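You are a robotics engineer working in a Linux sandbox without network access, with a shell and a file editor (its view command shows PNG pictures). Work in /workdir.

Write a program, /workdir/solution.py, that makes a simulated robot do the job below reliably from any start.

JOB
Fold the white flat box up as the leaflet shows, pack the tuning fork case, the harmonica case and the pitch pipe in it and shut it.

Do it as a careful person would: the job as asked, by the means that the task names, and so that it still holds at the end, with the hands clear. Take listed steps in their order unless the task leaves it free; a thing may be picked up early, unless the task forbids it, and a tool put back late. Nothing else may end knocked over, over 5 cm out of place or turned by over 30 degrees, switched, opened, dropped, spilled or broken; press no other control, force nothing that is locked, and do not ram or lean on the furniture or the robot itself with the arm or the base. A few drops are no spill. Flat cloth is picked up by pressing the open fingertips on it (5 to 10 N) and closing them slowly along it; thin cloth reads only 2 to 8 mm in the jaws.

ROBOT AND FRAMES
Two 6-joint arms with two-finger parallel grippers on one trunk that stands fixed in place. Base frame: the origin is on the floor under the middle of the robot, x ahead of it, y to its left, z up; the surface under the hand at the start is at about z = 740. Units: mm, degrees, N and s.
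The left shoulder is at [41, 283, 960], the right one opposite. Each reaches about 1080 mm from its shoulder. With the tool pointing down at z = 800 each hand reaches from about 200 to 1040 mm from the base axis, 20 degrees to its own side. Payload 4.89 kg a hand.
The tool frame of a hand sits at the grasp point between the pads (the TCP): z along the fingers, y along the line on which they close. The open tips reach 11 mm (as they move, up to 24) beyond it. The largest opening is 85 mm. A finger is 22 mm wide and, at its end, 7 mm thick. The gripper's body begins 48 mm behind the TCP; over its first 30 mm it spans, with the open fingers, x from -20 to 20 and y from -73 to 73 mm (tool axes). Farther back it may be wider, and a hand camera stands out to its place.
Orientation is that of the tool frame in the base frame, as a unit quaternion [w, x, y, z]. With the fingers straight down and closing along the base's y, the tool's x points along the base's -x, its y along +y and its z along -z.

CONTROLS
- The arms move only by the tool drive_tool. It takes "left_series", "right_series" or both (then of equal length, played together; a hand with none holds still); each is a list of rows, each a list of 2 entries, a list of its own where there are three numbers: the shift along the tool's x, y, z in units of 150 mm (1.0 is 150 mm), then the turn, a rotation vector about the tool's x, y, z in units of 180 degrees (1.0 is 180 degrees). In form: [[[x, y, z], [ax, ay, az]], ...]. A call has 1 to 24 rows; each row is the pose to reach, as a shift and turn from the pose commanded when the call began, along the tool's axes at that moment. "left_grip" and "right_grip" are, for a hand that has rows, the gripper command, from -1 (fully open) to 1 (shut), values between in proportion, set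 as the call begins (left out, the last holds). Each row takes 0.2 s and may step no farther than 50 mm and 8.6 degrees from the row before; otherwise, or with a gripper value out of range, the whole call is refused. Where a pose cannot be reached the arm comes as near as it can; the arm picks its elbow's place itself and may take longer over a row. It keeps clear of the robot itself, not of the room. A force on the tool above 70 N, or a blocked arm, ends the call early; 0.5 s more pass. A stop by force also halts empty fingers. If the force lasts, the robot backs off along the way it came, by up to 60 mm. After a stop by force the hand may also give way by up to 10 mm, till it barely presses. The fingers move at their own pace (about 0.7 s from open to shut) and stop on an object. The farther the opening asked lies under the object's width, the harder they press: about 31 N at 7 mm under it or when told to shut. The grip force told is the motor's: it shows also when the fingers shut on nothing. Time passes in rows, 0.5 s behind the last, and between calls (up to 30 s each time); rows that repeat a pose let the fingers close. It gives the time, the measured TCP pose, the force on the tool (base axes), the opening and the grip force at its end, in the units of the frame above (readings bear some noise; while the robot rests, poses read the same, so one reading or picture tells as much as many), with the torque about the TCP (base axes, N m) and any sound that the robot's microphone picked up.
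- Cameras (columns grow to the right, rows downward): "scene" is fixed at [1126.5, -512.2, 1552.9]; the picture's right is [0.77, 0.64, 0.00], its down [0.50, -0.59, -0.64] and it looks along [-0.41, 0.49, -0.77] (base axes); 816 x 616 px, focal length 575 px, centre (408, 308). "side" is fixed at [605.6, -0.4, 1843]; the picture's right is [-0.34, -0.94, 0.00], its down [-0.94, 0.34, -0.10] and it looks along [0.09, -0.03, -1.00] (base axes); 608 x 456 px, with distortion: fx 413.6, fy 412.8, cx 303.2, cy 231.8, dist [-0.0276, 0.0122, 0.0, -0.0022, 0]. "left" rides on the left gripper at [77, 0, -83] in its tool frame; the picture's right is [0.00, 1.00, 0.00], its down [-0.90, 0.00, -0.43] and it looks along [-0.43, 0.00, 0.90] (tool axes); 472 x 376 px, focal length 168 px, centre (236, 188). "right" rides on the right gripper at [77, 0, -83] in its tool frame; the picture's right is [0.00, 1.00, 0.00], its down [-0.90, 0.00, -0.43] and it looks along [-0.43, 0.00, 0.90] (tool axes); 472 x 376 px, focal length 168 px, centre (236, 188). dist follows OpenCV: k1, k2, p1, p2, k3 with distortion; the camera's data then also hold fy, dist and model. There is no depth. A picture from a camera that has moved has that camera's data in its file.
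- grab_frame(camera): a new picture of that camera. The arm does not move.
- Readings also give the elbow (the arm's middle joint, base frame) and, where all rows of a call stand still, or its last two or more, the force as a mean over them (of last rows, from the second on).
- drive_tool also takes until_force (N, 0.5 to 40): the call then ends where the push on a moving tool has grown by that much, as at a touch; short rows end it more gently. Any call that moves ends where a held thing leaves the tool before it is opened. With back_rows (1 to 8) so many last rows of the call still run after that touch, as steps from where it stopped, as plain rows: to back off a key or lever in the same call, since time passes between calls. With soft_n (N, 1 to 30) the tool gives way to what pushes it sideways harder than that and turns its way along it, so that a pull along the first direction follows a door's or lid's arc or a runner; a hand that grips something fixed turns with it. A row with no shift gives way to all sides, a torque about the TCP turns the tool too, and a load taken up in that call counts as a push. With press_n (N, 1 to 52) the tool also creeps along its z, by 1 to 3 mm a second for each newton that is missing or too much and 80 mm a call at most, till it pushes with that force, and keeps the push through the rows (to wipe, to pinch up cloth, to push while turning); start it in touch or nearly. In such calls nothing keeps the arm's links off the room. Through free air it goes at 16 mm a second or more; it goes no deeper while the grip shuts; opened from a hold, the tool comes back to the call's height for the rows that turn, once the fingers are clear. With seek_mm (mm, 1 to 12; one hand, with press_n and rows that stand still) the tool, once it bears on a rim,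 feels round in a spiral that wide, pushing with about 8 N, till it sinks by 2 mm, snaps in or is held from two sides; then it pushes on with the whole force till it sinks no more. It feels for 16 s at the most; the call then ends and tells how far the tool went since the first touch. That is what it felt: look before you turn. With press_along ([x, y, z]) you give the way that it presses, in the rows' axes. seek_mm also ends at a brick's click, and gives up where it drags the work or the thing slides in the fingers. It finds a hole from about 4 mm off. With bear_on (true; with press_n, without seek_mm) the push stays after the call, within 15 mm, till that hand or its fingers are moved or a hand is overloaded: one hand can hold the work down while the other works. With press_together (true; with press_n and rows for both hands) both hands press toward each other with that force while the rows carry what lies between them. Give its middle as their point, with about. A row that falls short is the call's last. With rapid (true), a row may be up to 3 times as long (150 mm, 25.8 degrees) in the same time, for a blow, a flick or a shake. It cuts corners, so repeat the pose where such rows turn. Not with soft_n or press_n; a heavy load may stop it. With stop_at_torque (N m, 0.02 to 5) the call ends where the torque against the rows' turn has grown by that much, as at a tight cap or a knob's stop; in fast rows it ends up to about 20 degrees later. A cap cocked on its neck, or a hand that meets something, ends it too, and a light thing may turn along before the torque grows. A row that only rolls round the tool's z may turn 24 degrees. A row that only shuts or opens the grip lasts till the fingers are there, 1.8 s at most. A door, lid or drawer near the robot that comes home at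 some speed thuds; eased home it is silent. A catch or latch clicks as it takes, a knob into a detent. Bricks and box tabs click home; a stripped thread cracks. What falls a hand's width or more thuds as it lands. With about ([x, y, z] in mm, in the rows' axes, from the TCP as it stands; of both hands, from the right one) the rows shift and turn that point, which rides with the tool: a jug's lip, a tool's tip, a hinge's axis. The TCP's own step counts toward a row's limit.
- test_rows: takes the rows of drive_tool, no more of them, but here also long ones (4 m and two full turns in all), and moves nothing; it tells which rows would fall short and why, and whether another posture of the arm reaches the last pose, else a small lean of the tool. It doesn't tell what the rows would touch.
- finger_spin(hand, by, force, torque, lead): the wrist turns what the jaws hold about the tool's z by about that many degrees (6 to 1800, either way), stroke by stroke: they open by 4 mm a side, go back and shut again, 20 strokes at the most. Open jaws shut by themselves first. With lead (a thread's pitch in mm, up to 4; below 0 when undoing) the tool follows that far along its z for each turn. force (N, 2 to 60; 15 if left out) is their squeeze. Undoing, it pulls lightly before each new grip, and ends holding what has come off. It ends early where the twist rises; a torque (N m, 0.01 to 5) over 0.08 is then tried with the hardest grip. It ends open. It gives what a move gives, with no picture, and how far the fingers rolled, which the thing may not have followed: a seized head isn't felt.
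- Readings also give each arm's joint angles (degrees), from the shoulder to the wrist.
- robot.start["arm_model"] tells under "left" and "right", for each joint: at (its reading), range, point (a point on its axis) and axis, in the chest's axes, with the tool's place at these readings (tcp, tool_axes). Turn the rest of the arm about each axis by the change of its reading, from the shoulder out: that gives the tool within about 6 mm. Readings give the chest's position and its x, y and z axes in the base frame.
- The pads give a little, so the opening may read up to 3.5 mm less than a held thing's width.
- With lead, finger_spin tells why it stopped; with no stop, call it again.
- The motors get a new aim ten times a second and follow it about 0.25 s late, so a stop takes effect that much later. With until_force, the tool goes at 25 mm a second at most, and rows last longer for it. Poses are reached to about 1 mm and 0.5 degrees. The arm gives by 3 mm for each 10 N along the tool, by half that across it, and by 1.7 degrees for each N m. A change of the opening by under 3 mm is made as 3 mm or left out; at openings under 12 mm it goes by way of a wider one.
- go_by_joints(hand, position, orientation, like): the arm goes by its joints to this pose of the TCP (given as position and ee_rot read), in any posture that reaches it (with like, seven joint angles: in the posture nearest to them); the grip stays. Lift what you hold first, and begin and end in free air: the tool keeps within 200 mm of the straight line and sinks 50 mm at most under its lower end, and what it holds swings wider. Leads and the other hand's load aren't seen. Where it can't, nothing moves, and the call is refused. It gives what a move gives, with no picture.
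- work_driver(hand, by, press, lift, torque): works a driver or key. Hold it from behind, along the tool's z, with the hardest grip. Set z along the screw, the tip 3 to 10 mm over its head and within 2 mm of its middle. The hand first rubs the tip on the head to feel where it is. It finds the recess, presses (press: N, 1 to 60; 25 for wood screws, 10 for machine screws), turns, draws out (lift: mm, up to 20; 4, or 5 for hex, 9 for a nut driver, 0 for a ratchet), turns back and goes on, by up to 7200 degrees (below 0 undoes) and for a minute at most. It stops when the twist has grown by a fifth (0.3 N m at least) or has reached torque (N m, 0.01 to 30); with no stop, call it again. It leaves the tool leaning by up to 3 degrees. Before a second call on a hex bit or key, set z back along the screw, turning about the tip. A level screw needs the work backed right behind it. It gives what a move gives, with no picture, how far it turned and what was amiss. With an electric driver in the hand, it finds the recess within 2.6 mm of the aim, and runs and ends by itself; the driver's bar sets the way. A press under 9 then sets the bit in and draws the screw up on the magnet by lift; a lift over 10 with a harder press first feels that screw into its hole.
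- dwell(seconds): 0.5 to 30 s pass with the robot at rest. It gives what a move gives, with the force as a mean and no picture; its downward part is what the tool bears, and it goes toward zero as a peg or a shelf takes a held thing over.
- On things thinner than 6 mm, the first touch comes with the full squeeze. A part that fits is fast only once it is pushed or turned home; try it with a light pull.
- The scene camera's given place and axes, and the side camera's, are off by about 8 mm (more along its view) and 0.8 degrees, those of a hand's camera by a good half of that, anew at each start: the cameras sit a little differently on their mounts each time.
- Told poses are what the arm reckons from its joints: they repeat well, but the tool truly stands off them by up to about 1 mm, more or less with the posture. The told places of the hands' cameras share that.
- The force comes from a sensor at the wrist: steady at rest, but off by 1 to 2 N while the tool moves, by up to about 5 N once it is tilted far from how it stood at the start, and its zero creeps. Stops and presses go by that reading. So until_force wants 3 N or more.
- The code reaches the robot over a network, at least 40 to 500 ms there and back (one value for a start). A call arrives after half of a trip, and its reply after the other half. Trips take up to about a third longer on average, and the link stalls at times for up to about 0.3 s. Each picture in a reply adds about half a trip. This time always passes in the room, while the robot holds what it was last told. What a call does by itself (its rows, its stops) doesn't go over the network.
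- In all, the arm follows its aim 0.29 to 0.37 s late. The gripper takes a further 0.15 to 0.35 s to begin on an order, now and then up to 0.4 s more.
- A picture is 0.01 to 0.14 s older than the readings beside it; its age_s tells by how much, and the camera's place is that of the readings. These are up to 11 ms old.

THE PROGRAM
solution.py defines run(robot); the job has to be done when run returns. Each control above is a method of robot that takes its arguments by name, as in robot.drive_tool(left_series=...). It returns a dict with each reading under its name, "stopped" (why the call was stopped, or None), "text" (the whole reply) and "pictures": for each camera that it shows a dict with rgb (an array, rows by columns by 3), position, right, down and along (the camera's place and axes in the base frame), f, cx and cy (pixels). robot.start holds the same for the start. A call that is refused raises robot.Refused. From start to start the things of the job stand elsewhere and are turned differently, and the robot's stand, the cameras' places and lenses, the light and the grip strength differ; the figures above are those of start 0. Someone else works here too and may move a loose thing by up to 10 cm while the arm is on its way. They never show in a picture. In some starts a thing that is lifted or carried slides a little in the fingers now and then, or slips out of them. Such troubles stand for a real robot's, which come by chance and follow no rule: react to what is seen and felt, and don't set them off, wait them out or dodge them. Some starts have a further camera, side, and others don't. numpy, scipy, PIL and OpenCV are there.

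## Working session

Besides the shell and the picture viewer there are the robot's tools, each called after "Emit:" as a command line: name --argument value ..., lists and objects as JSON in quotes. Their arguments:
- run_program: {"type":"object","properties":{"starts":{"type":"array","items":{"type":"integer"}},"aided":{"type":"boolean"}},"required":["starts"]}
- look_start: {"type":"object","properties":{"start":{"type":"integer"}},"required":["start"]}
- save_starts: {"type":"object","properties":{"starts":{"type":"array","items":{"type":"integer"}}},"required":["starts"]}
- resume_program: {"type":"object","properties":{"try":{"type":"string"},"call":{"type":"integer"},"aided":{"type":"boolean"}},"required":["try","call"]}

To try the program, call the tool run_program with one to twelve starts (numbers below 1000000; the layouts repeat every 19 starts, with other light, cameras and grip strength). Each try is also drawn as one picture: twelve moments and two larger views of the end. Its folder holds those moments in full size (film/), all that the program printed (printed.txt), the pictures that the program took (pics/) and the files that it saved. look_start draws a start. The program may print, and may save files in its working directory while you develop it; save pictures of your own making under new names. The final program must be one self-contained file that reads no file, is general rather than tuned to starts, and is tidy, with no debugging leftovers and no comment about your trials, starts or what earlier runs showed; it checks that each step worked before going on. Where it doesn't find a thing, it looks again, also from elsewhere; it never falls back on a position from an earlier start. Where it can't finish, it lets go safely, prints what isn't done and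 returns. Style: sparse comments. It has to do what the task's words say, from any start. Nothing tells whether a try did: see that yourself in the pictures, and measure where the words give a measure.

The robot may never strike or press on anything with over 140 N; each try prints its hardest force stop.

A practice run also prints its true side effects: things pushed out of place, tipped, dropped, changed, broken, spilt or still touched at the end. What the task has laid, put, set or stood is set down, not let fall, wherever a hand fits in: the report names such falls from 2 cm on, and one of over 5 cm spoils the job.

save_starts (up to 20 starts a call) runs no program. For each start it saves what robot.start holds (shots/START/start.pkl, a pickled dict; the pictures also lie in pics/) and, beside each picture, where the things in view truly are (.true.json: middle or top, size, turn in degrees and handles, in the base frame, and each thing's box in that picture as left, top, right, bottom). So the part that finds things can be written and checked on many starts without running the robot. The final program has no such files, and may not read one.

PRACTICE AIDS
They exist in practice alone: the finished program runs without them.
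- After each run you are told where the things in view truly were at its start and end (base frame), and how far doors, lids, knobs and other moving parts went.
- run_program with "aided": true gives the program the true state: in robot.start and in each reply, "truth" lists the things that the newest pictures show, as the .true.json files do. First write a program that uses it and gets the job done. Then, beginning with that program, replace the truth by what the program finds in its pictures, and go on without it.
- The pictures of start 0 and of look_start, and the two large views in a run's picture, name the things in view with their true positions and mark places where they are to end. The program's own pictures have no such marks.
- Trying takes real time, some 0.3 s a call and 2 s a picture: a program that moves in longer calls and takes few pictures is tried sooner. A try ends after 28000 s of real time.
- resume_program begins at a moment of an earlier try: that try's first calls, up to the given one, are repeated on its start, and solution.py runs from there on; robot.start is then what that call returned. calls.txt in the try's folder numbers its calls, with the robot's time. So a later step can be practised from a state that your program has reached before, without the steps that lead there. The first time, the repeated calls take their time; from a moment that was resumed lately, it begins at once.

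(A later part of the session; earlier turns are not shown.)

```bash
cd /workdir; ls; wc -l dev/p1.py dev/p2.py dev/p3.py; cat dev/b.sh; ls runs | tail -20
```

```text
dev
pics
runs
shots
solution.py
start0
  198 dev/p1.py
  308 dev/p2.py
  702 dev/p3.py
 1208 total
#!/bin/bash
cd /workdir; cat dev/p1.py dev/p2.py dev/p3.py > dev/final.py; cat dev/final.py "$@" > solution.py
033_start5
033_start8
034_start42
034_start43
034_start44
034_start46
034_start52
034_start55
035_start102
035_start104
035_start105
035_start106
035_start107
035_start108
035_start110
035_start111
035_start113
035_start96
035_start97
035_start98
```

```bash
cd /workdir; cat dev/p3.py
```

```text
# ---------------------------------------------------------------- the job

# Places of the two hands for a look over the whole table: x, |y|, z and the wrist's lean.
LOOKOUTS = [(640, 240, 1080, -10), (560, 170, 1040, 0), (720, 340, 1080, -18), (700, 140, 1010, 0)]


def home(hand):
    return vec(600, 330 * OUTWARD[hand], 960), BASE.hand()


class Job:
    def __init__(self, robot):
        self.arms = Arms(robot)
        self.mounts = {hand: np.zeros(7) for hand in HANDS}
        self.items = [Item('tuning fork case', (132, 30, 20), 'red', (-14, 52), bevel=1.0),
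                      Item('harmonica case', (108, 34, 24), 'blue', (-31, -26)),
                      Item('pitch pipe', (54, 54, 18), 'busy', (54, 2), turn=-25)]
        self.parts = both('front', 'side', 'wing', 'flap')
        self.box = self.leaflet = self.edge = None
        self.front_hand = self.lid_hand = self.carrier = None

    def steps(self):
        return [('find the box and the things', self.survey), ('make room to fold', self.make_room),
                ('fold the sides', self.fold_sides), ('fold the ears', self.fold_ears),
                ('fold the front wall', self.fold_front), ('lock the inner wall', self.lock_front),
                ('fold the wings and the flap', self.fold_lid_edges), ('pack the things', self.pack),
                ('raise the back wall', self.raise_back), ('shut the lid', self.shut)]

    # Getting about

    def rise(self, height=85):
        self.arms.move({hand: self.over(hand, pose, height)[:1] for hand, pose in self.arms.aim.items()})

    def over(self, hand, pose, height=85):
        """The way up, across and down to a pose."""
        start, top = self.arms.aim[hand], TABLE + height + 24
        return [(vec(*p[:2], max(p[2], top)), axes) for p, axes in (start, pose)] + [pose]

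    def station(self, poses, grip):
        """Brings both hands to the box, each from its own end."""
        self.rise()
        ways = {}
        for hand, pose in poses.items():
            up, across, down = self.over(hand, pose)
            back = self.box.dir(0, -45 if hand == self.front_hand else 45)
            ways[hand] = [(up[0] + back, up[1]), (across[0] + back, across[1]), across, down]
        self.arms.move(ways, grip=grip)

    def go_home(self, hands=HANDS):
        hands = [hand for hand in hands if np.linalg.norm(self.arms.aim[hand][0] - home(hand)[0]) > 10]
        if hands:
            self.arms.move({hand: self.over(hand, home(hand))[::2] for hand in hands})

    def holding(self, hand, u, v, lean):
        return tip_pose(self.box.at(u, v, 8), self.box.hand(lean=(0, -lean if hand == self.front_hand else lean)))

    def let_go(self):
        arms = self.arms
        try:
            if self.carrier:
                arms.go(self.carrier, arms.shifted(self.carrier, -UP * 100), step=4, until_force=6)
            arms.move({hand: [arms.aim[hand]] for hand in HANDS}, grip={hand: arms.width(hand) + 18 for hand in HANDS})
            arms.move({hand: [arms.shifted(hand, -arms.aim[hand][1][:, 2] * 50)] for hand in HANDS}, step=15)
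            self.rise(200)
            self.go_home()
        except (Failed, arms.robot.Refused) as trouble:
            print('Could not withdraw the hands:', trouble)

    # Looking

    def view(self, hand):
        picture = self.arms.robot.grab_frame(camera=hand)['pictures'][hand]
        return View(hand, picture, self.arms.pose(hand), self.arms.width(hand), self.mounts)

    def look_from(self, poses):
        if any(self.arms.aim[hand][0][2] < TABLE + 105 for hand in HANDS):
            self.rise()
        self.arms.move({hand: [pose] for hand, pose in poses.items()}, grip=dict.fromkeys(HANDS, OPEN))
        return [self.view(hand) for hand in HANDS]

    def look_wide(self, attempt=0):
        x, y, z, lean = LOOKOUTS[attempt % len(LOOKOUTS)]
        return self.look_from({hand: (vec(x, y * OUTWARD[hand], z), BASE.hand(lean=(lean, 0))) for hand in HANDS})

    def look_at_box(self, v=115, yaw=0, height=175):
        x, y, _ = self.box.at(0, v)
        return self.look_from({hand: (vec(min(x + 20, 750), y + 155 * out, TABLE + height),
                                      BASE.hand((-cos(yaw), out * sin(yaw)))) for hand, out in OUTWARD.items()})

    def search_box(self, views, yaws, side=1):
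        edges = box_edges(self.parts)[::2] * [1, side, 1, 1, side]
        score, frame = search(views, 'light', edges, (480, -350), (1000, 350), yaws)
        flipped = abs(frame.heading - half_turn(frame.heading)) > 90
        return score, Frame(frame.o, half_turn(frame.heading), -side if flipped else side)

    def survey(self):
        """Finds the blank, corrects the cameras' mounts on its outline, then finds everything else."""
        outline = box_edges(self.parts)
        for attempt in range(len(LOOKOUTS)):
            self.mounts.update({hand: np.zeros(7) for hand in HANDS})
            views = self.look_wide(attempt)
            score, box = self.search_box(views, range(-180, 180, 3))
            if score < 0.45:
                continue
            self.box = fit(views, 'light', outline, box, (14, 8), self.mounts)[1]
            for yaw in (80, -55, 0):
                views += self.look_at_box(60, yaw)
            agreement, self.box = fit(views, 'light', outline, self.box, (12, 8, 4, 2), self.mounts)
            for view in views:
                view.channels.clear()
            self.edge = table_edge(views, self.box)
            if agreement > 0.85 and self.edge:
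                break
        else:
            raise Failed('the flat box or the edge of the table was not seen')
        self.front_hand, self.lid_hand = ('right', 'left')[::self.box.side]
        score, leaflet = search(views, 'light', LEAFLET_EDGES, (self.edge + 280, -400), (1200, 400), range(-30, 31, 3))
        self.leaflet = leaflet if score > 0.5 else Frame((self.edge + 380, 0), 0)
        for item in self.items:
            self.spot(item, views[:2])
        for item in self.items:
            self.locate(item)

    def match_box(self, views, spans):
        """Fits the edges that the box has in its present state, from its last pose and from a fresh search."""
        def edges(view, frame):
            rows = box_edges(self.parts)
            return rows[(rows[:, 2] == CARD) | ~faces(view, frame, rows)]

        rough = self.search_box(views, self.box.heading + np.arange(-30, 31, 3), self.box.side)[1]
        return max((fit(views, 'light', edges, box, spans, slack=1.5) for box in (self.box, rough)),
                   key=lambda match: match[0])

    def relocate(self):
        for attempt in range(len(LOOKOUTS)):
            if attempt:
                agreement, box = self.match_box(self.look_wide(attempt - 1), (14, 8, 4))
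                self.box = box if agreement > 0.4 else self.box
            views = self.look_at_box()
            agreement, box = self.match_box(views, (12, 6, 3))
            if agreement > 0.72:
                self.box = box
                return views
        raise Failed('the box was not seen')

    def contrast(self, views, parts, span=7, percentile=70):
        """How clearly the parts' edges show where the box's pose puts them."""
        drops = np.concatenate([trace(view, 'light', self.box, box_edges(parts), span)[1] for view in views])
        return np.nanpercentile(np.r_[drops, 0], percentile)

    # Finding and moving the things

    def spot(self, item, views, avoid=()):
        score, frame = item.spot_in(views, (self.edge - 10, -620), (1120, 620), avoid)
        item.frame, item.base = frame if score > 0.4 else None, 0.0

    def locate(self, item):
        """Hovers over the item until it is seen right under the hand; gives that hand, its axes and its opening."""
        empty, looks = [], 0
        for _ in range(10):
            if item.frame is None:
                self.go_home()
                self.spot(item, self.look_wide(looks), empty)
                looks += 1
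                continue
            before = item.frame
            hand, axes, opening = self.plan_grasp(item)
            hover = before.at(0, 0, item.base + 12) - axes[:, 2] * 85, axes
            if self.clearance(hover, opening, []) > 0:
                near = np.linalg.norm(self.arms.aim[hand][0] - hover[0]) < 130
                self.go_home([other for other in HANDS if other != hand or not near])
                self.arms.go(hand, hover, grip=opening)
                if item.measure(self.view(hand), CARD if off_blank(before.o[None], self.box) < 0 else 0.0):
                    item.sure = item.is_at(before, 20, 15)
                    if item.sure:
                        return self.plan_grasp(item)
                    continue
            empty = empty[-1:] + [before.o] if looks else []
            item.frame = None
        raise Failed(f'the {item.name} was not found')

    def clearance(self, pose, opening, others):
        obstacles = [self.leaflet.place(LEAFLET_BODY)] + [other.points() for other in others]
        if ('rim', 1) in self.parts:
            obstacles.append(self.box.place(OPEN_BOX))
        return hand_clearance(pose, opening, np.vstack(obstacles))

    def others(self, item):
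        return [other for other in self.items if other is not item and other.frame]

    def reach(self, point):
        """The hand for a point, the bearing from its shoulder and the lean that the distance asks for."""
        hand = 'left' if point[1] > 0 else 'right'
        x, y = point[:2] - vec(41, 283 * OUTWARD[hand])
        return hand, np.degrees(np.arctan2(y, x)), np.clip((np.hypot(x, y) - 885) / 4.3, 0, 45)

    def plan_grasp(self, item):
        hand, bearing, lean = self.reach(item.frame.o)
        headings = [half_turn(item.frame.heading)]
        if item.round:
            headings = [bearing] if lean > 3 else range(-90, 91, 15)
        options = []
        for heading, margin in product(headings, (26, 18, 11)):
            axes = Frame((0, 0), bearing).hand((-cos(heading - bearing), -sin(heading - bearing)), (-lean, 0))
            room = self.clearance(self.grasp_pose(item, axes), item.width + margin, self.others(item))
            options.append((min(room, 5) + 0.2 * min(room, 30) + 0.25 * margin - 0.02 * abs(heading),
                            axes, item.width + margin))
        return hand, *max(options, key=lambda option: option[0])[1:]

    def grasp_pose(self, item, axes):
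        return tip_pose(item.frame.at(0, 0, item.base + 5) + axes[:, 2] * vec(8, 8, 0), axes, item.width)

    def take(self, item, hand, axes, opening):
        """Grips the item, also if it has come to lie on its side; False if it was missed."""
        arms, position = self.arms, self.grasp_pose(item, axes)[0]
        hover = position - axes[:, 2] * 70, axes
        arms.go(hand, hover, (position - axes[:, 2] * 32, axes), step=25, grip=opening)
        arms.go(hand, (position, axes), step=5, until_force=6)
        if arms.grip(hand, item.width - 8) < item.width - 4:
            arms.grip(hand, item.height - 8)
        if item.height - 4 < arms.width(hand) < item.width + 8:
            return True
        arms.grip(hand, opening)
        arms.go(hand, hover, step=25)
        return False

    def bring(self, hand, pose, height):
        """Carries the load to a pose and lowers it till it touches; False if it slipped out on the way."""
        arms, (position, axes), width = self.arms, pose, self.arms.width(hand)
        if arms.go(hand, *self.over(hand, (position + UP * 30, axes), height), step=30, carrying=True):
            arms.go(hand, (position - UP * 8, axes), step=3, until_force=8, carrying=True)
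        return not arms.told('left the tool') and arms.width(hand) > width - 4

    def carry(self, item, grasp, goal, height):
        """Moves the item to a tool pose, or back if something is in its way there, and notes where to look for it."""
        arms, hand = self.arms, grasp[0]
        item.sure, item.astray = False, True
        if not self.take(item, *grasp):
            return
        self.carrier, pick = hand, arms.pose(hand)
        held = self.bring(hand, goal, height + item.base)
        item.astray = not held or arms.pose(hand)[0][2] > goal[0][2] + 10
        if held and item.astray and item.base < 7:
            held = self.bring(hand, pick, height)
            for other in self.items:
                other.sure = False
        position, axes = arms.pose(hand)
        x, y, _ = axes @ pick[1].T @ item.frame.dir(1, 0)
        item.frame = Frame(position + axes @ pick[1].T @ (item.frame.o - pick[0]), np.degrees(np.arctan2(y, x)))
        item.base, self.carrier = 0.0, None
        if held:
            arms.grip(hand, arms.width(hand) + 7)
            arms.go(hand, arms.shifted(hand, -axes[:, 2] * 75), step=30)
        else:
            arms.go(hand, self.over(hand, arms.aim[hand], 75)[0])

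    def awkward(self, point):
        return self.reach(point)[2] > 0 or self.leaflet.local(point)[0] > -40

    def in_way(self, points, route):
        return (off_blank(points, route[-1]).min() < 38
                or min(off_blank(points, frame).min() for frame in route) < 12)

    def put_aside(self, item, grasp, route):
        """Moves a thing to a free place in easy reach on its side of the box."""
        points, others = item.points(), np.vstack([other.points() for other in self.others(item)] + [np.zeros((1, 3))])
        options = []
        for x, y in product(np.arange(self.edge + 85, 860, 20), range(240, 451, 15)):
            shift = vec(x, y * OUTWARD[grasp[0]], TABLE - item.base) - item.frame.o
            moved = points + shift
            if not (self.awkward(item.frame.o + shift + vec(50, 0, 0)) or self.in_way(moved, route)):
                gap = np.linalg.norm(moved[:, None, :2] - others[:, :2], axis=2).min()
                room = min(gap, 55) + min(off_blank(moved, route[-1]).min(), 55)
                options.append((room - 0.05 * np.linalg.norm(shift), shift))
        if not options:
            raise Failed(f'there is no free place for the {item.name}')
        position, axes = self.grasp_pose(item, grasp[1])
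        shift = max(options, key=lambda option: option[0])[1]
        self.carry(item, grasp, (position + shift, axes), 66 if ('rim', 1) in self.parts else 40)

    def pack(self):
        self.relocate()
        for _ in range(24):
            box = self.box
            item = next((item for item in self.items if not item.is_packed(box)), None)
            if item is None:
                return
            grasp = self.locate(item)
            if item.is_packed(box):
                self.relocate()
            elif self.awkward(item.frame.o):
                self.put_aside(item, grasp, [box])
            else:
                axes = box.hand((-cos(item.turn), -sin(item.turn)))
                self.carry(item, grasp, tip_pose(box.at(*item.spot, CARD + 5), axes, item.width), 66)
        raise Failed('the things do not come to lie in their places')

    # Sliding the blank to the table's edge, where a finger gets under the near panels
< truncated lines 301-395 >
...e), axes) for angle in angles], press_n=push, along=inward)
        hinge = hinge + inward * gave
        arms.go(hand, arms.shifted(hand, -inward * 8), outside(10), outside(3), step=10)
        arms.press(hand, 7, inward, rows=5)
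        angles = np.linspace(np.degrees(np.arcsin(10 / second)), 50, int(second / 8) + 2)
        origin = arms.aim[hand][0] - arc(second, angles[0])
        arms.go(hand, *[(origin + arc(second, angle), axes) for angle in angles[1:]], press_n=8, along=inward)
        felt = [np.linalg.norm(arms.force(hand) - unloaded)]

        far = top > 150
        arms.go(hand, *map(behind, [*np.linspace(58, top, 13 if far else 6), top, top]), step=20)
        felt.append(np.linalg.norm(arms.force(hand) - unloaded))
        arms.go(hand, *map(behind, np.linspace(top, 65 if far else 40, 6)[1:]))
        return gave, min(felt) > 1.6

    def fold_panel(self, name, *panel, **options):
        for _ in range(3):
            folded = self.fold(*panel, **options)[1]
            self.relocate()
            if folded:
                return
        raise Failed(f'{name} does not come up')

    def fold_sides(self):
        for sign in (-1, 1):
            self.parts.remove(('side', sign))
            self.fold_panel('a side', self.front_hand, (sign * 96.5, -25), (-sign, 0), 48.2, (-sign * 45, 30, 25))

    def fold_ear(self, end, sign):
        """Sweeps an ear inwards with one finger; a back ear is then pinched flat to its side, which is felt."""
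        arms, box, opening = self.arms, self.box, 50
        hand, holder = (self.front_hand, self.lid_hand)[::-end]
        axes, hinge = box.hand((0, end)), box.at(sign * 96.5, end * 78.3, 22)

        def behind(angle):
            along, out = box.dir(-sign * sin(angle), end * cos(angle)), box.dir(sign * cos(angle), end * sin(angle))
            point = hinge + along * 38 + out * (HALF + 4.5 * abs(cos(angle)) + 11 * abs(sin(angle)))
            return tip_pose(point + box.dir(sign, 0) * (opening / 2 + 3.5), axes, opening)

        hold = self.holding(holder, 0, -end * 30, 22)
        if np.linalg.norm(arms.aim[holder][0] - hold[0]) > 25:
            self.station({holder: hold, hand: behind(-65)}, {holder: 0, hand: opening})
            arms.press(holder, 20, bear_on=True)
        else:
            arms.go(hand, *self.over(hand, behind(-65), 60), grip=opening)
        astride = tip_pose(hinge + box.dir(-sign * (2 if end > 0 else 16.5), -end * 35), axes, opening)
        arms.go(hand, *map(behind, np.linspace(-50, 118, 12)), astride)
        if end < 0:
            arms.grip(hand, 36)
            arms.go(hand, *map(behind, (118, 95, 75)), (behind(75)[0] + UP * 42, axes), step=20, grip=opening)
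            return True
        pinched = arms.grip(hand, 0)
        arms.grip(hand, 24)
        arms.go(hand, arms.shifted(hand, UP * 42), step=15)
        return pinched > 5

    def fold_ears(self):
        for end in (-1, 1):
            signs = [-1, 1]
            for _ in range(3):
                missed = [sign for sign in signs if not self.fold_ear(end, sign)]
                views = self.relocate()
                signs = missed if end > 0 else [sign for sign in signs if self.contrast(views, [('ear out', sign)])
                                                > self.contrast(views, [('ear in', sign)])]
                if not signs:
                    break
            else:
                raise Failed('an ear does not fold in')

    def fold_front(self):
        """Creases the front wall, then pinches the narrow strip above it and creases that."""
        arms, hand = self.arms, self.front_hand

        def pinch(wall, strip, back=0):
            box = self.box
            point = (box.at(0, -81.5, HALF) + box.dir(0, -cos(wall), sin(wall)) * 48.2
                     + box.dir(0, -cos(wall + strip), sin(wall + strip)) * (2.5 + tip_reach(0) + back))
            return point, box.hand(lean=(0, wall + strip - 90))

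        self.parts -= both('front')
        for _ in range(3):
            gave = self.fold(hand, (0, -81.5), (0, 1), 102.1, (0, 62, 38),
                             top=98, push=22, radii=(56, 82), below=20)[0]
            self.box = self.box.shifted(0, gave - 1)
            arms.go(hand, arms.shifted(hand, self.box.dir(0, -25, 35)), pinch(42, 10, 70), grip=46)
            arms.go(hand, pinch(42, 10), step=15)
            if arms.grip(hand, 0) > 1.5:
                break
            self.relocate()
        else:
            raise Failed('the front wall does not come up')
        arms.go(hand, pinch(41, 35), pinch(40, 65), pinch(36, 97), step=10)
        arms.go(hand, pinch(38, 70), pinch(40, 48), step=10)
        arms.grip(hand, 26)
        arms.go(hand, pinch(40, 48, 70))
        self.box = self.box.shifted(0, -1)

    def nudge(self, *places, **options):
        """Leads the outer corner of the front hand's shut fingertips through (v, z, lean) places."""
        poses = []
        for v, z, *lean in places:
            axes = self.box.hand((0, -1), (0, sum(lean)))
            poses.append((self.box.at(0, v, z) - axes @ vec(11, 0, tip_reach(0)), axes))
        self.arms.go(self.front_hand, *poses, **options)
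        return self.arms.force(self.front_hand) @ self.box.axes

    def roll_in(self):
        """Pushes the front wall upright and rolls the inner wall over it and down."""
        over = [(-84, 69), (-72, 57), (-68, 50), (-59, 50), (-52, 48)]
        self.nudge((-190, 110), (-180, 73), grip=0)
        self.nudge((-140, 73), (-107, 77), *over, step=7)
        for _ in range(5):
            self.nudge((-70, 58), (-84, 69), (-90, 71), step=7)
            self.nudge(*over, step=6)
            if self.nudge((-49, 41), step=6)[2] < 14 and self.nudge((-51, 31, 3), step=6)[2] < 18:
                return
        raise Failed('the inner wall jams')

    def latch(self):
        """Draws the inner wall against the front wall and presses it down till its tabs click."""
        arms, hand = self.arms, self.front_hand
        self.nudge((-52, 18, 6), (-54, 5.5, 6), step=6)
        arms.press(self.lid_hand, 52, bear_on=True)
        self.nudge((-62, 5, 6), (-68, 5, 6), (-74, 5.5, 6), (-79, 6, 6), step=3)
        for v in (-82, -85, -88, -91):
            if self.nudge((v, 6, 6), step=1.5)[1] > 28 or arms.clicks > 1:
                break
        self.nudge((-66, 8, 6), (-62, 62), step=15)
        self.nudge((-84, 62), (-84, 55))
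        for force in (15, 25, 35, 45):
            arms.press(hand, force)
            standing = arms.pose(hand)[0][2] > TABLE + 65
            if arms.clicks > 1 or not standing:
                break
        self.nudge((-84, 85))
        return standing

    def lock_front(self):
        arms, holder = self.arms, self.lid_hand
        arms.clicks = 0
        for clicks in (2, 2, 1):
            self.roll_in()
            if self.latch() and arms.clicks >= clicks:
                self.parts |= both('rim', 'back wall')
                self.relocate()
                return
            self.relocate()
            arms.go(holder, *self.over(holder, self.holding(holder, 0, 62, 38)), grip=0)
            arms.press(holder, 40, bear_on=True)
        raise Failed('the tabs do not click home')

    def fold_lid_edges(self):
        for _ in range(3):
            if self.box.at(-132, 225)[0] < self.edge - 8:
                break
            self.drag(self.route_to(self.box.o[1]))
            self.relocate()
        for sign in (-1, 1):
            self.parts.remove(('wing', sign))
            self.fold_panel('a wing', self.lid_hand, (sign * 92, 225), (-sign, 0), 40, (-sign * 40, 170, 20))
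        self.parts -= both('flap')
        self.fold_panel('the flap', self.lid_hand, (0, 282.6), (0, -1), 39.4, (0, 150, 20), top=115)
        self.parts |= both('raised flap')

    # Shutting

    def lid_point(self, back, lid, along, out=0.0):
        """A point along the lid and out from its outer face, for the angles of the back wall and the lid."""
        box, angle = self.box, back + lid
        return (box.at(0, 81.5 + 48.1 * cos(back), HALF + 48.1 * sin(back))
                + box.dir(0, cos(angle), sin(angle)) * along + box.dir(0, sin(angle), -cos(angle)) * out)

    def on_wall(self):
        return tip_pose(self.box.at(0, -78.1, 18), self.box.hand(), 10)

    def on_lid(self, lid, along):
        """One open finger on the lid, which leaves the other one behind the back wall."""
        box = self.box
        axes = box.hand(lean=(0, 25))
        front = -np.sign(axes[:, 1] @ box.dir(0, 1))
        return corner_pose(self.lid_point(90, lid, along, HALF), axes, box.dir(0, cos(lid), sin(lid)), OPEN,
                           (front * 42.5, front * 49.5))

    def before_box(self, v, z, lean=25):
        return corner_pose(self.box.at(0, v, z), self.box.hand(lean=(0, -lean)), self.box.dir(0, -1))

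    def raise_back(self):
        """Holds the front wall and lifts the lid by its flap, which creases the back wall."""
        arms, holder, hand = self.arms, self.front_hand, self.lid_hand

        def on_flap(back, flap, out=0):
            axes = self.box.hand(lean=(0, 90 - back - flap))
            return self.lid_point(back, 0, 153) - axes[:, 2] * (tip_reach(3) + 21 + out), axes

        for _ in range(3):
            self.station({holder: self.on_wall(), hand: on_flap(0, 57, 35)}, {holder: 30, hand: 42})
            arms.go(hand, on_flap(0, 57), step=15)
            arms.move({h: [arms.aim[h]] for h in HANDS}, grip=dict.fromkeys(HANDS, 0))
            if arms.width(holder) > 6 and arms.width(hand) > 1.5:
                break
            arms.move({h: [arms.aim[h]] for h in HANDS}, grip=dict.fromkeys(HANDS, 30))
            self.relocate()
        else:
            raise Failed('the flap or the front wall was missed')
        arms.go(hand, *[on_flap(back, 57 - back * 0.42) for back in np.linspace(0, 72, 12)[1:]])
        lifted = arms.width(hand) > 1.5
        arms.go(hand, on_flap(60, 42), on_flap(48, 55), on_flap(38, 66))
        arms.grip(hand, 30)
        arms.go(hand, on_flap(38, 66, 45))
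        if not lifted:
            raise Failed('the flap slipped from the fingers')

    def swing_lid_up(self):
        """Gets under the raised lid and pushes it upright."""
        arms, box, hand = self.arms, self.box, self.lid_hand

        def under(v, z, lean=36):
            return corner_pose(box.at(0, v, z), box.hand((0, 1), (0, lean)), box.dir(0, 1), sides=(0,))

        arms.go(hand, under(320, 170, 20), under(310, 19), grip=0)
        arms.go(hand, *[under(81.5 + 180 * cos(angle), 180 * sin(angle)) for angle in range(6, 55, 8)], step=20)
        start, end = arms.aim[hand][1], box.hand(lean=(0, 25))
        spin, way = Rotation.from_matrix(start.T @ end).as_rotvec(), []
        for t in np.linspace(0, 1, 7)[1:]:
            axes, angle = start @ Rotation.from_rotvec(spin * t).as_matrix(), 54 + 14 * t
            way.append((box.at(0, 90.5 + 178 * cos(angle), 178 * sin(angle) - 4) - axes[:, 2] * tip_reach(0), axes))
        arms.go(hand, *way, step=20)
        arms.go(hand, arms.shifted(hand, end[:, 2] * 20), grip=OPEN, step=4)

    def lower_lid(self):
        arms, holder, hand = self.arms, self.front_hand, self.lid_hand
        arms.go(hand, self.on_lid(2, 110), self.on_lid(10, 98), self.on_lid(18, 88), step=15)
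        arms.grip(holder, 26)
        arms.go(holder, arms.shifted(holder, UP * 45), arms.shifted(holder, self.box.dir(0, -70, 45)))
        arms.go(holder, *[self.before_box(v, z, 60) for v, z in ((-110, 60), (-95, 38), (-84, 38))], grip=0)
        arms.go(hand, *[self.on_lid(lid, max(78, 95.2 - lid * 0.4)) for lid in range(24, 73, 6)], step=10)
        arms.go(holder, self.before_box(-130, 45, 55), self.before_box(-130, 110, 35))

    def tuck_flap(self):
        """Pushes the flap behind the front wall as the lid comes down; a flap on top of the wall is felt."""
        arms, pusher, hand, at = self.arms, self.front_hand, self.lid_hand, self.before_box
        unloaded = arms.force(hand)[2]
        for extra in (0, 2, 4):
            arms.go(pusher, at(-105, 100), at(-92, 88))
            arms.go(pusher, at(-80, 79), at(-70, 73), at(-61.5 + extra, 70), step=5)
            arms.move({hand: [self.on_lid(75, 77.2), self.on_lid(79, 76)],
                       pusher: [at(-62.5 + extra, 66), at(-64 + extra, 62)]}, step=3)
            arms.go(pusher, at(-84, 64), at(-90, 95), step=10)
            if arms.force(hand)[2] - unloaded < 6:
                return True
            arms.go(hand, self.on_lid(70, 78), step=5)
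        return False

    def press_lid(self):
        arms, hand, at = self.arms, self.front_hand, self.before_box
        arms.go(hand, at(-48, 95), at(-48, 86))
        arms.go(hand, at(-48, 44), step=3, until_force=14)
        arms.press(hand, 25)
        down = arms.pose(hand)[0][2] < at(-48, 58)[0][2]
        arms.go(hand, at(-48, 100), step=10)
        return down

    def leave_lid(self):
        arms, hand, box = self.arms, self.lid_hand, self.box
        arms.go(self.front_hand, self.before_box(-150, 130))
        arms.go(hand, arms.shifted(hand, box.dir(0, 8, 10)), arms.shifted(hand, box.dir(0, 15, 70)), step=10)
        arms.go(hand, arms.shifted(hand, box.dir(0, 80, 130)))

    def return_to_lid(self):
        """Takes hold again after the lid has sprung open."""
        arms, holder, hand = self.arms, self.front_hand, self.lid_hand
        position, axes = self.on_lid(2, 110)
        behind, above = (position + self.box.dir(0, 90), axes), (self.on_wall()[0] + UP * 45, self.on_wall()[1])
        arms.move({holder: self.over(holder, above, 150), hand: self.over(hand, behind, 230)},
                  grip={holder: 30, hand: OPEN})
        if not arms.go(holder, self.on_wall(), step=5, until_force=8):
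            raise Failed('the front wall was missed')
        arms.grip(holder, 0)

    def shut(self):
        self.swing_lid_up()
        for attempt in range(3):
            if attempt:
                self.return_to_lid()
            self.lower_lid()
            down = self.tuck_flap() and self.press_lid()
            self.leave_lid()
            self.arms.robot.dwell(seconds=3)
            views = self.look_at_box(v=0, height=260)
            if not any(item.shows_in(views) for item in self.items if not item.round):
                if not down or self.contrast(views, both('shut'), span=5, percentile=20) < 0.1:
                    raise Failed('the lid is ajar')
                self.go_home()
                return
        raise Failed('the lid springs open')


def run(robot):
    job = Job(robot)
    steps = job.steps()
    for index, (_, step) in enumerate(steps):
        try:
            step()
        except (Failed, robot.Refused) as trouble:
            print(f'Stopped: {trouble}. Not done:', ', '.join(name for name, _ in steps[index:]))
            job.let_go()
            return
    print('The box is folded, packed and shut.')
```

```bash
cd /workdir; cat dev/p1.py
```

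```text
"""Folds the flat box, packs the three things in it and shuts it, looking with the hand cameras."""
from itertools import product

import cv2
import numpy as np
from scipy.optimize import least_squares
from scipy.spatial.transform import Rotation

TABLE = 740.0
CARD = 2.8
HALF = CARD / 2
OPEN = 85
UP = np.array([0., 0., 1.])
HANDS = ('left', 'right')
OUTWARD = {'left': 1, 'right': -1}
GIVE = np.array([0.15, 0.15, 0.3])


class Failed(Exception):
    pass


def vec(*values):
    return np.array(values, float)


def unit(a):
    return a / np.linalg.norm(a)


def sin(degrees):
    return np.sin(np.radians(degrees))


def cos(degrees):
    return np.cos(np.radians(degrees))


def half_turn(degrees):
    return (degrees + 90) % 180 - 90


# ---------------------------------------------------------------- poses and motion

class Frame:
    """Axes on the table. For the box, u points away from the robot and v from the front wall to the lid."""

    def __init__(self, xy, heading, side=1):
        self.o = vec(xy[0], xy[1], TABLE)
        self.heading, self.side = heading, side
        self.axes = np.array([[cos(heading), -sin(heading) * side, 0],
                              [sin(heading), cos(heading) * side, 0], [0, 0, 1]])

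    def at(self, u, v, z=0.0):
        return self.o + self.axes @ vec(u, v, z)

    def dir(self, u, v, z=0.0):
        return self.axes @ vec(u, v, z)

    def place(self, rows):
        return self.o + rows[:, :3] @ self.axes.T

    def local(self, points):
        return (points - self.o) @ self.axes

    def shifted(self, u, v):
        return Frame(self.at(u, v), self.heading, self.side)

    def hand(self, camera=(-1, 0), lean=(0, 0)):
        """Tool axes with the camera towards (u, v) and the wrist leaning by (u, v) degrees."""
        z = -unit(self.dir(*np.tan(np.radians(lean)), 1))
        y = unit(np.cross(z, self.dir(*camera)))
        return np.column_stack([np.cross(y, z), y, z])


BASE = Frame((0, 0), 0)


def tip_reach(width):
    """How far the fingertips reach beyond the TCP at an opening."""
    return np.sqrt(57.1 ** 2 - (width / 2 - 4.9) ** 2) * 0.95 - 29.85


def tip_pose(point, axes, width=0.0, towards=None):
    """Pose with the fingertips' lowest point, or their leading edge, at a point."""
    corners = np.array([[x, y, 0] for x in (-11, 11) for y in (-width / 2 - 7, width / 2 + 7)]) @ axes.T
    position = point - axes[:, 2] * tip_reach(width) - UP * corners[:, 2].min()
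    if towards is not None:
        position = position - towards * (corners @ towards).max()
    return position, axes


def corner_pose(point, axes, normal, width=0.0, sides=(-7, 7)):
    """Pose with one edge of a fingertip on a face through the point."""
    corners = np.array([[x, y, tip_reach(width)] for x in (-11, 11) for y in sides]) @ axes.T
    depth = corners @ normal
    return point - corners[depth < depth.min() + 0.01].mean(axis=0), axes


class Arms:
    """Absolute poses on top of drive_tool's relative rows."""

    def __init__(self, robot):
        self.robot, self.last = robot, robot.start
        self.aim = {hand: self.pose(hand) for hand in HANDS}
        self.unsure, self.clicks = set(HANDS), 0

    def pose(self, hand):
        w, x, y, z = self.last[hand + '_ee_rot']
        return vec(*self.last[hand + '_position']), Rotation.from_quat([x, y, z, w]).as_matrix()

    def force(self, hand):
        return vec(*self.last[hand + '_ft_force'])

    def width(self, hand):
        return self.last[hand + '_width']

    def told(self, words):
        return words in self.last['text']

    def shifted(self, hand, by):
        return self.aim[hand][0] + by, self.aim[hand][1]

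    def go(self, hand, *poses, grip=None, **options):
        return self.move({hand: poses}, grip=None if grip is None else {hand: grip}, **options)

    def grip(self, hand, width):
        self.go(hand, self.aim[hand], grip=width)
        return self.width(hand)

    def press(self, hand, force, along=-UP, rows=6, **options):
        self.go(hand, *[self.aim[hand]] * rows, press_n=force, along=along, **options)

    def move(self, ways, step=45.0, carrying=False, **options):
        """Drives hands through lists of poses; False if a touch or a lost load ended the move."""
        rows = self._rows(ways, step)
        for first in range(0, max(map(len, rows.values())), 24):
            sent = {hand: way[first:first + 24] for hand, way in rows.items()}
            self._drive(sent, **options)
            if self.last['stopped'] and not (self.told('as much as was asked') or self.told('left the tool')):
                raise Failed('a hand ran into something')
            if self.told('out of reach') and any(np.linalg.norm(self.pose(hand)[0] - way[-1][0]) > 12
                                                 for hand, way in sent.items()):
                raise Failed('a pose is out of reach')
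            if self.told('left the tool') and not carrying:
                done = first + max(np.argmin([np.linalg.norm(p - self.aim[hand][0]) for p, _ in way])
                                   for hand, way in sent.items())
                return self.move({hand: way[done:] for hand, way in rows.items()}, step, **options)
            if self.last['stopped']:
                return False
        return True

    def _rows(self, ways, step):
        rows, before = {hand: [] for hand in ways}, dict(self.aim)
        for i in range(max(map(len, ways.values()))):
            goal = {hand: way[min(i, len(way) - 1)] for hand, way in ways.items()}
            shift = {hand: goal[hand][0] - before[hand][0] for hand in ways}
            spin = {hand: Rotation.from_matrix(before[hand][1].T @ goal[hand][1]).as_rotvec() for hand in ways}
            count = max(max(np.linalg.norm(shift[hand]) / step, np.degrees(np.linalg.norm(spin[hand])) / 8.4)
                        for hand in ways)
            for t in np.linspace(0, 1, max(1, int(np.ceil(count - 1e-6))) + 1)[1:]:
                for hand in ways:
                    position, axes = before[hand]
                    rows[hand].append((position + shift[hand] * t,
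                                       axes @ Rotation.from_rotvec(spin[hand] * t).as_matrix()))
            before.update(goal)
        return rows

    def _drive(self, rows, grip=None, along=None, **options):
        for hand, way in rows.items():
            origin, axes = self.aim[hand]
            options[hand + '_series'] = [[(axes.T @ (p - origin) / 150).tolist(),
                                          (Rotation.from_matrix(axes.T @ r).as_rotvec() / np.pi).tolist()]
                                         for p, r in way]
            if grip and hand in grip:
                options[hand + '_grip'] = float(np.clip(1 - 2 * grip[hand] / OPEN, -1, 1))
            if along is not None:
                options['press_along'] = (axes.T @ along).tolist()
        self.last = self.robot.drive_tool(**options)
        self.clicks += self.last['text'].count('click')
        for hand, way in rows.items():
            self.aim[hand] = way[-1]
            self._follow(hand, options)

    def _follow(self, hand, options):
        """Stops and presses shift the commanded pose, so it is taken from the readings where they show it."""
        position, axes = self.pose(hand)
        load = axes.T @ self.force(hand)
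        halted = self.last['stopped'] or self.told('out of reach')
        if halted or 'press_n' in options:
            self.unsure.add(hand)
        if halted and 'until_force' not in options:
            self.aim[hand] = position, axes
        elif np.linalg.norm(load) < 2:
            self.aim[hand] = position, axes
            self.unsure.discard(hand)
        elif hand in self.unsure:
            self.aim[hand] = position - axes @ (load * GIVE), self.aim[hand][1]
```

```bash
cd /workdir; sed -n 298,398p dev/p3.py
```

```text
        raise Failed('the things do not come to lie in their places')

    # Sliding the blank to the table's edge, where a finger gets under the near panels

    def route_to(self, y):
        box, x = self.box, self.edge + 101
        return [Frame((box.o[0] + (x - box.o[0]) * t, box.o[1] + (y - box.o[1]) * max(0, t - 0.4) / 0.6),
                      box.heading * (1 - t), box.side) for t in np.linspace(0, 1, 11)]

    def make_room(self):
        foot = self.leaflet.place(LEAFLET_BODY[LEAFLET_BODY[:, 2] == 0])

        def cost(route):
            return (sum(self.in_way(item.points(), route) for item in self.items)
                    + 5 * (min(off_blank(foot, frame).min() for frame in route[2:]) < 8)
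                    + abs(route[-1].o[1] - self.box.o[1]) / 1000)

        for _ in range(12):
            self.go_home()
            self.relocate()
            route = min((self.route_to(y * self.box.side) for y in range(-80, -9, 10)), key=cost)
            item = next((item for item in self.items if self.in_way(item.points(), route)), None)
            du, dv, _ = self.box.o - route[-1].o
            if item:
                grasp = self.locate(item)
                if self.in_way(item.points(), route):
                    self.put_aside(item, grasp, route)
                    self.locate(item)
            elif abs(du) > 7 or abs(dv) > 15 or abs(self.box.heading) > 2.5:
                self.drag(route)
            elif self.things_stayed():
                return
        raise Failed('the box does not get to the edge of the table')

    def things_stayed(self):
        views = self.look_wide()
        strays = [item for item in self.items if not item.shows_in(views)]
        for item in strays:
            self.locate(item)
            self.go_home()
        return not any(self.in_way(item.points(), [self.box]) for item in strays)

    def drag(self, route):
        """Slides the blank under two fingertips, set as far apart as the table and the reach allow."""
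        arms, box, ways = self.arms, self.box, {}
        front = (-160, -105, -15) if ('front', 1) in self.parts else (-15,)
        for hand, spots, lean in ((self.front_hand, front, -12), (self.lid_hand, (300, 265, 230, 170), 12)):
            v = next((v for v in spots if box.at(0, v)[0] > self.edge + 20 and not self.awkward(box.at(0, v))),
                     spots[-1])
            ways[hand] = [tip_pose(frame.at(0, v, 6), frame.hand(lean=(-8, lean))) for frame in route]
        arms.move({hand: self.over(hand, way[0])[1:] for hand, way in ways.items()}, grip=dict.fromkeys(HANDS, 0))
        arms.move({hand: [arms.aim[hand]] * 6 for hand in HANDS}, press_n=12)
        for hand, way in ways.items():
            start, z = way[0][0], arms.aim[hand][0][2]
            # The pads creep on the card, so the fingers go a little farther than the blank should.
            stretch = 1.12 + 5 / max(np.linalg.norm(way[-1][0] - start), 4)
            ways[hand] = [(vec(*(start + (p - start) * stretch)[:2], z), axes) for p, axes in way[1:]]
        arms.move(ways, step=8, press_n=12)
        arms.move({hand: [arms.shifted(hand, UP * 30)] for hand in HANDS}, step=15)
        self.box = route[-1]

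    # Folding

    def fold(self, hand, hinge, inward, length, hold, top=178, push=18, radii=None, below=10):
        """Folds a flat panel about its hinge while the other hand holds the blank down.

        Gives how far the blank gave way, and whether the finger felt the panel both half way and at the top.
        """
        arms, box = self.arms, self.box
        holder = self.lid_hand if hand == self.front_hand else self.front_hand
        axes = box.hand((-1, 0) if inward[0] else (0, -inward[1]))
        hinge, inward = box.at(*hinge), box.dir(*inward)
        first, second = radii or (length, length)

        def outside(z):
            return tip_pose(hinge - inward * (length + 6) + UP * z, axes, 0, inward)

        def arc(radius, angle):
            return inward * radius * (1 - cos(angle)) + UP * radius * sin(angle)

        def behind(angle):
            radius, drop = (length, below) if angle <= 90 else (length - below, 0)
            return tip_pose(hinge - inward * (radius * cos(angle) + HALF * sin(angle))
                            + UP * (HALF + radius * sin(angle) - HALF * cos(angle) - drop), axes, 0, inward)

        self.station({holder: self.holding(holder, *hold), hand: outside(4)}, {holder: 0, hand: 0})
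        arms.press(holder, 40, bear_on=True)
        unloaded = arms.force(hand)
        arms.go(hand, arms.shifted(hand, -UP * 7), step=2, until_force=4)
        level = arms.aim[hand][0][2]

        # Friction on the panel's edge breaks the crease; a second, lower bite then lifts it.
        arms.go(hand, *[arms.shifted(hand, -UP * (1.5 + max(0, -inward[0]) * push * 0.15))] * 6,
                press_n=push, along=inward)
        gave = np.clip((arms.pose(hand)[0] - outside(0)[0]) @ inward - 6, -3, 8)
        origin = vec(*arms.aim[hand][0][:2], level)
        angles = 5, 10, 15, 20, 25, 30, 34, 38, 38, 32, 26, 21, 17
        arms.go(hand, *[(origin + arc(first, angle), axes) for angle in angles], press_n=push, along=inward)
        hinge = hinge + inward * gave
        arms.go(hand, arms.shifted(hand, -inward * 8), outside(10), outside(3), step=10)
        arms.press(hand, 7, inward, rows=5)
```

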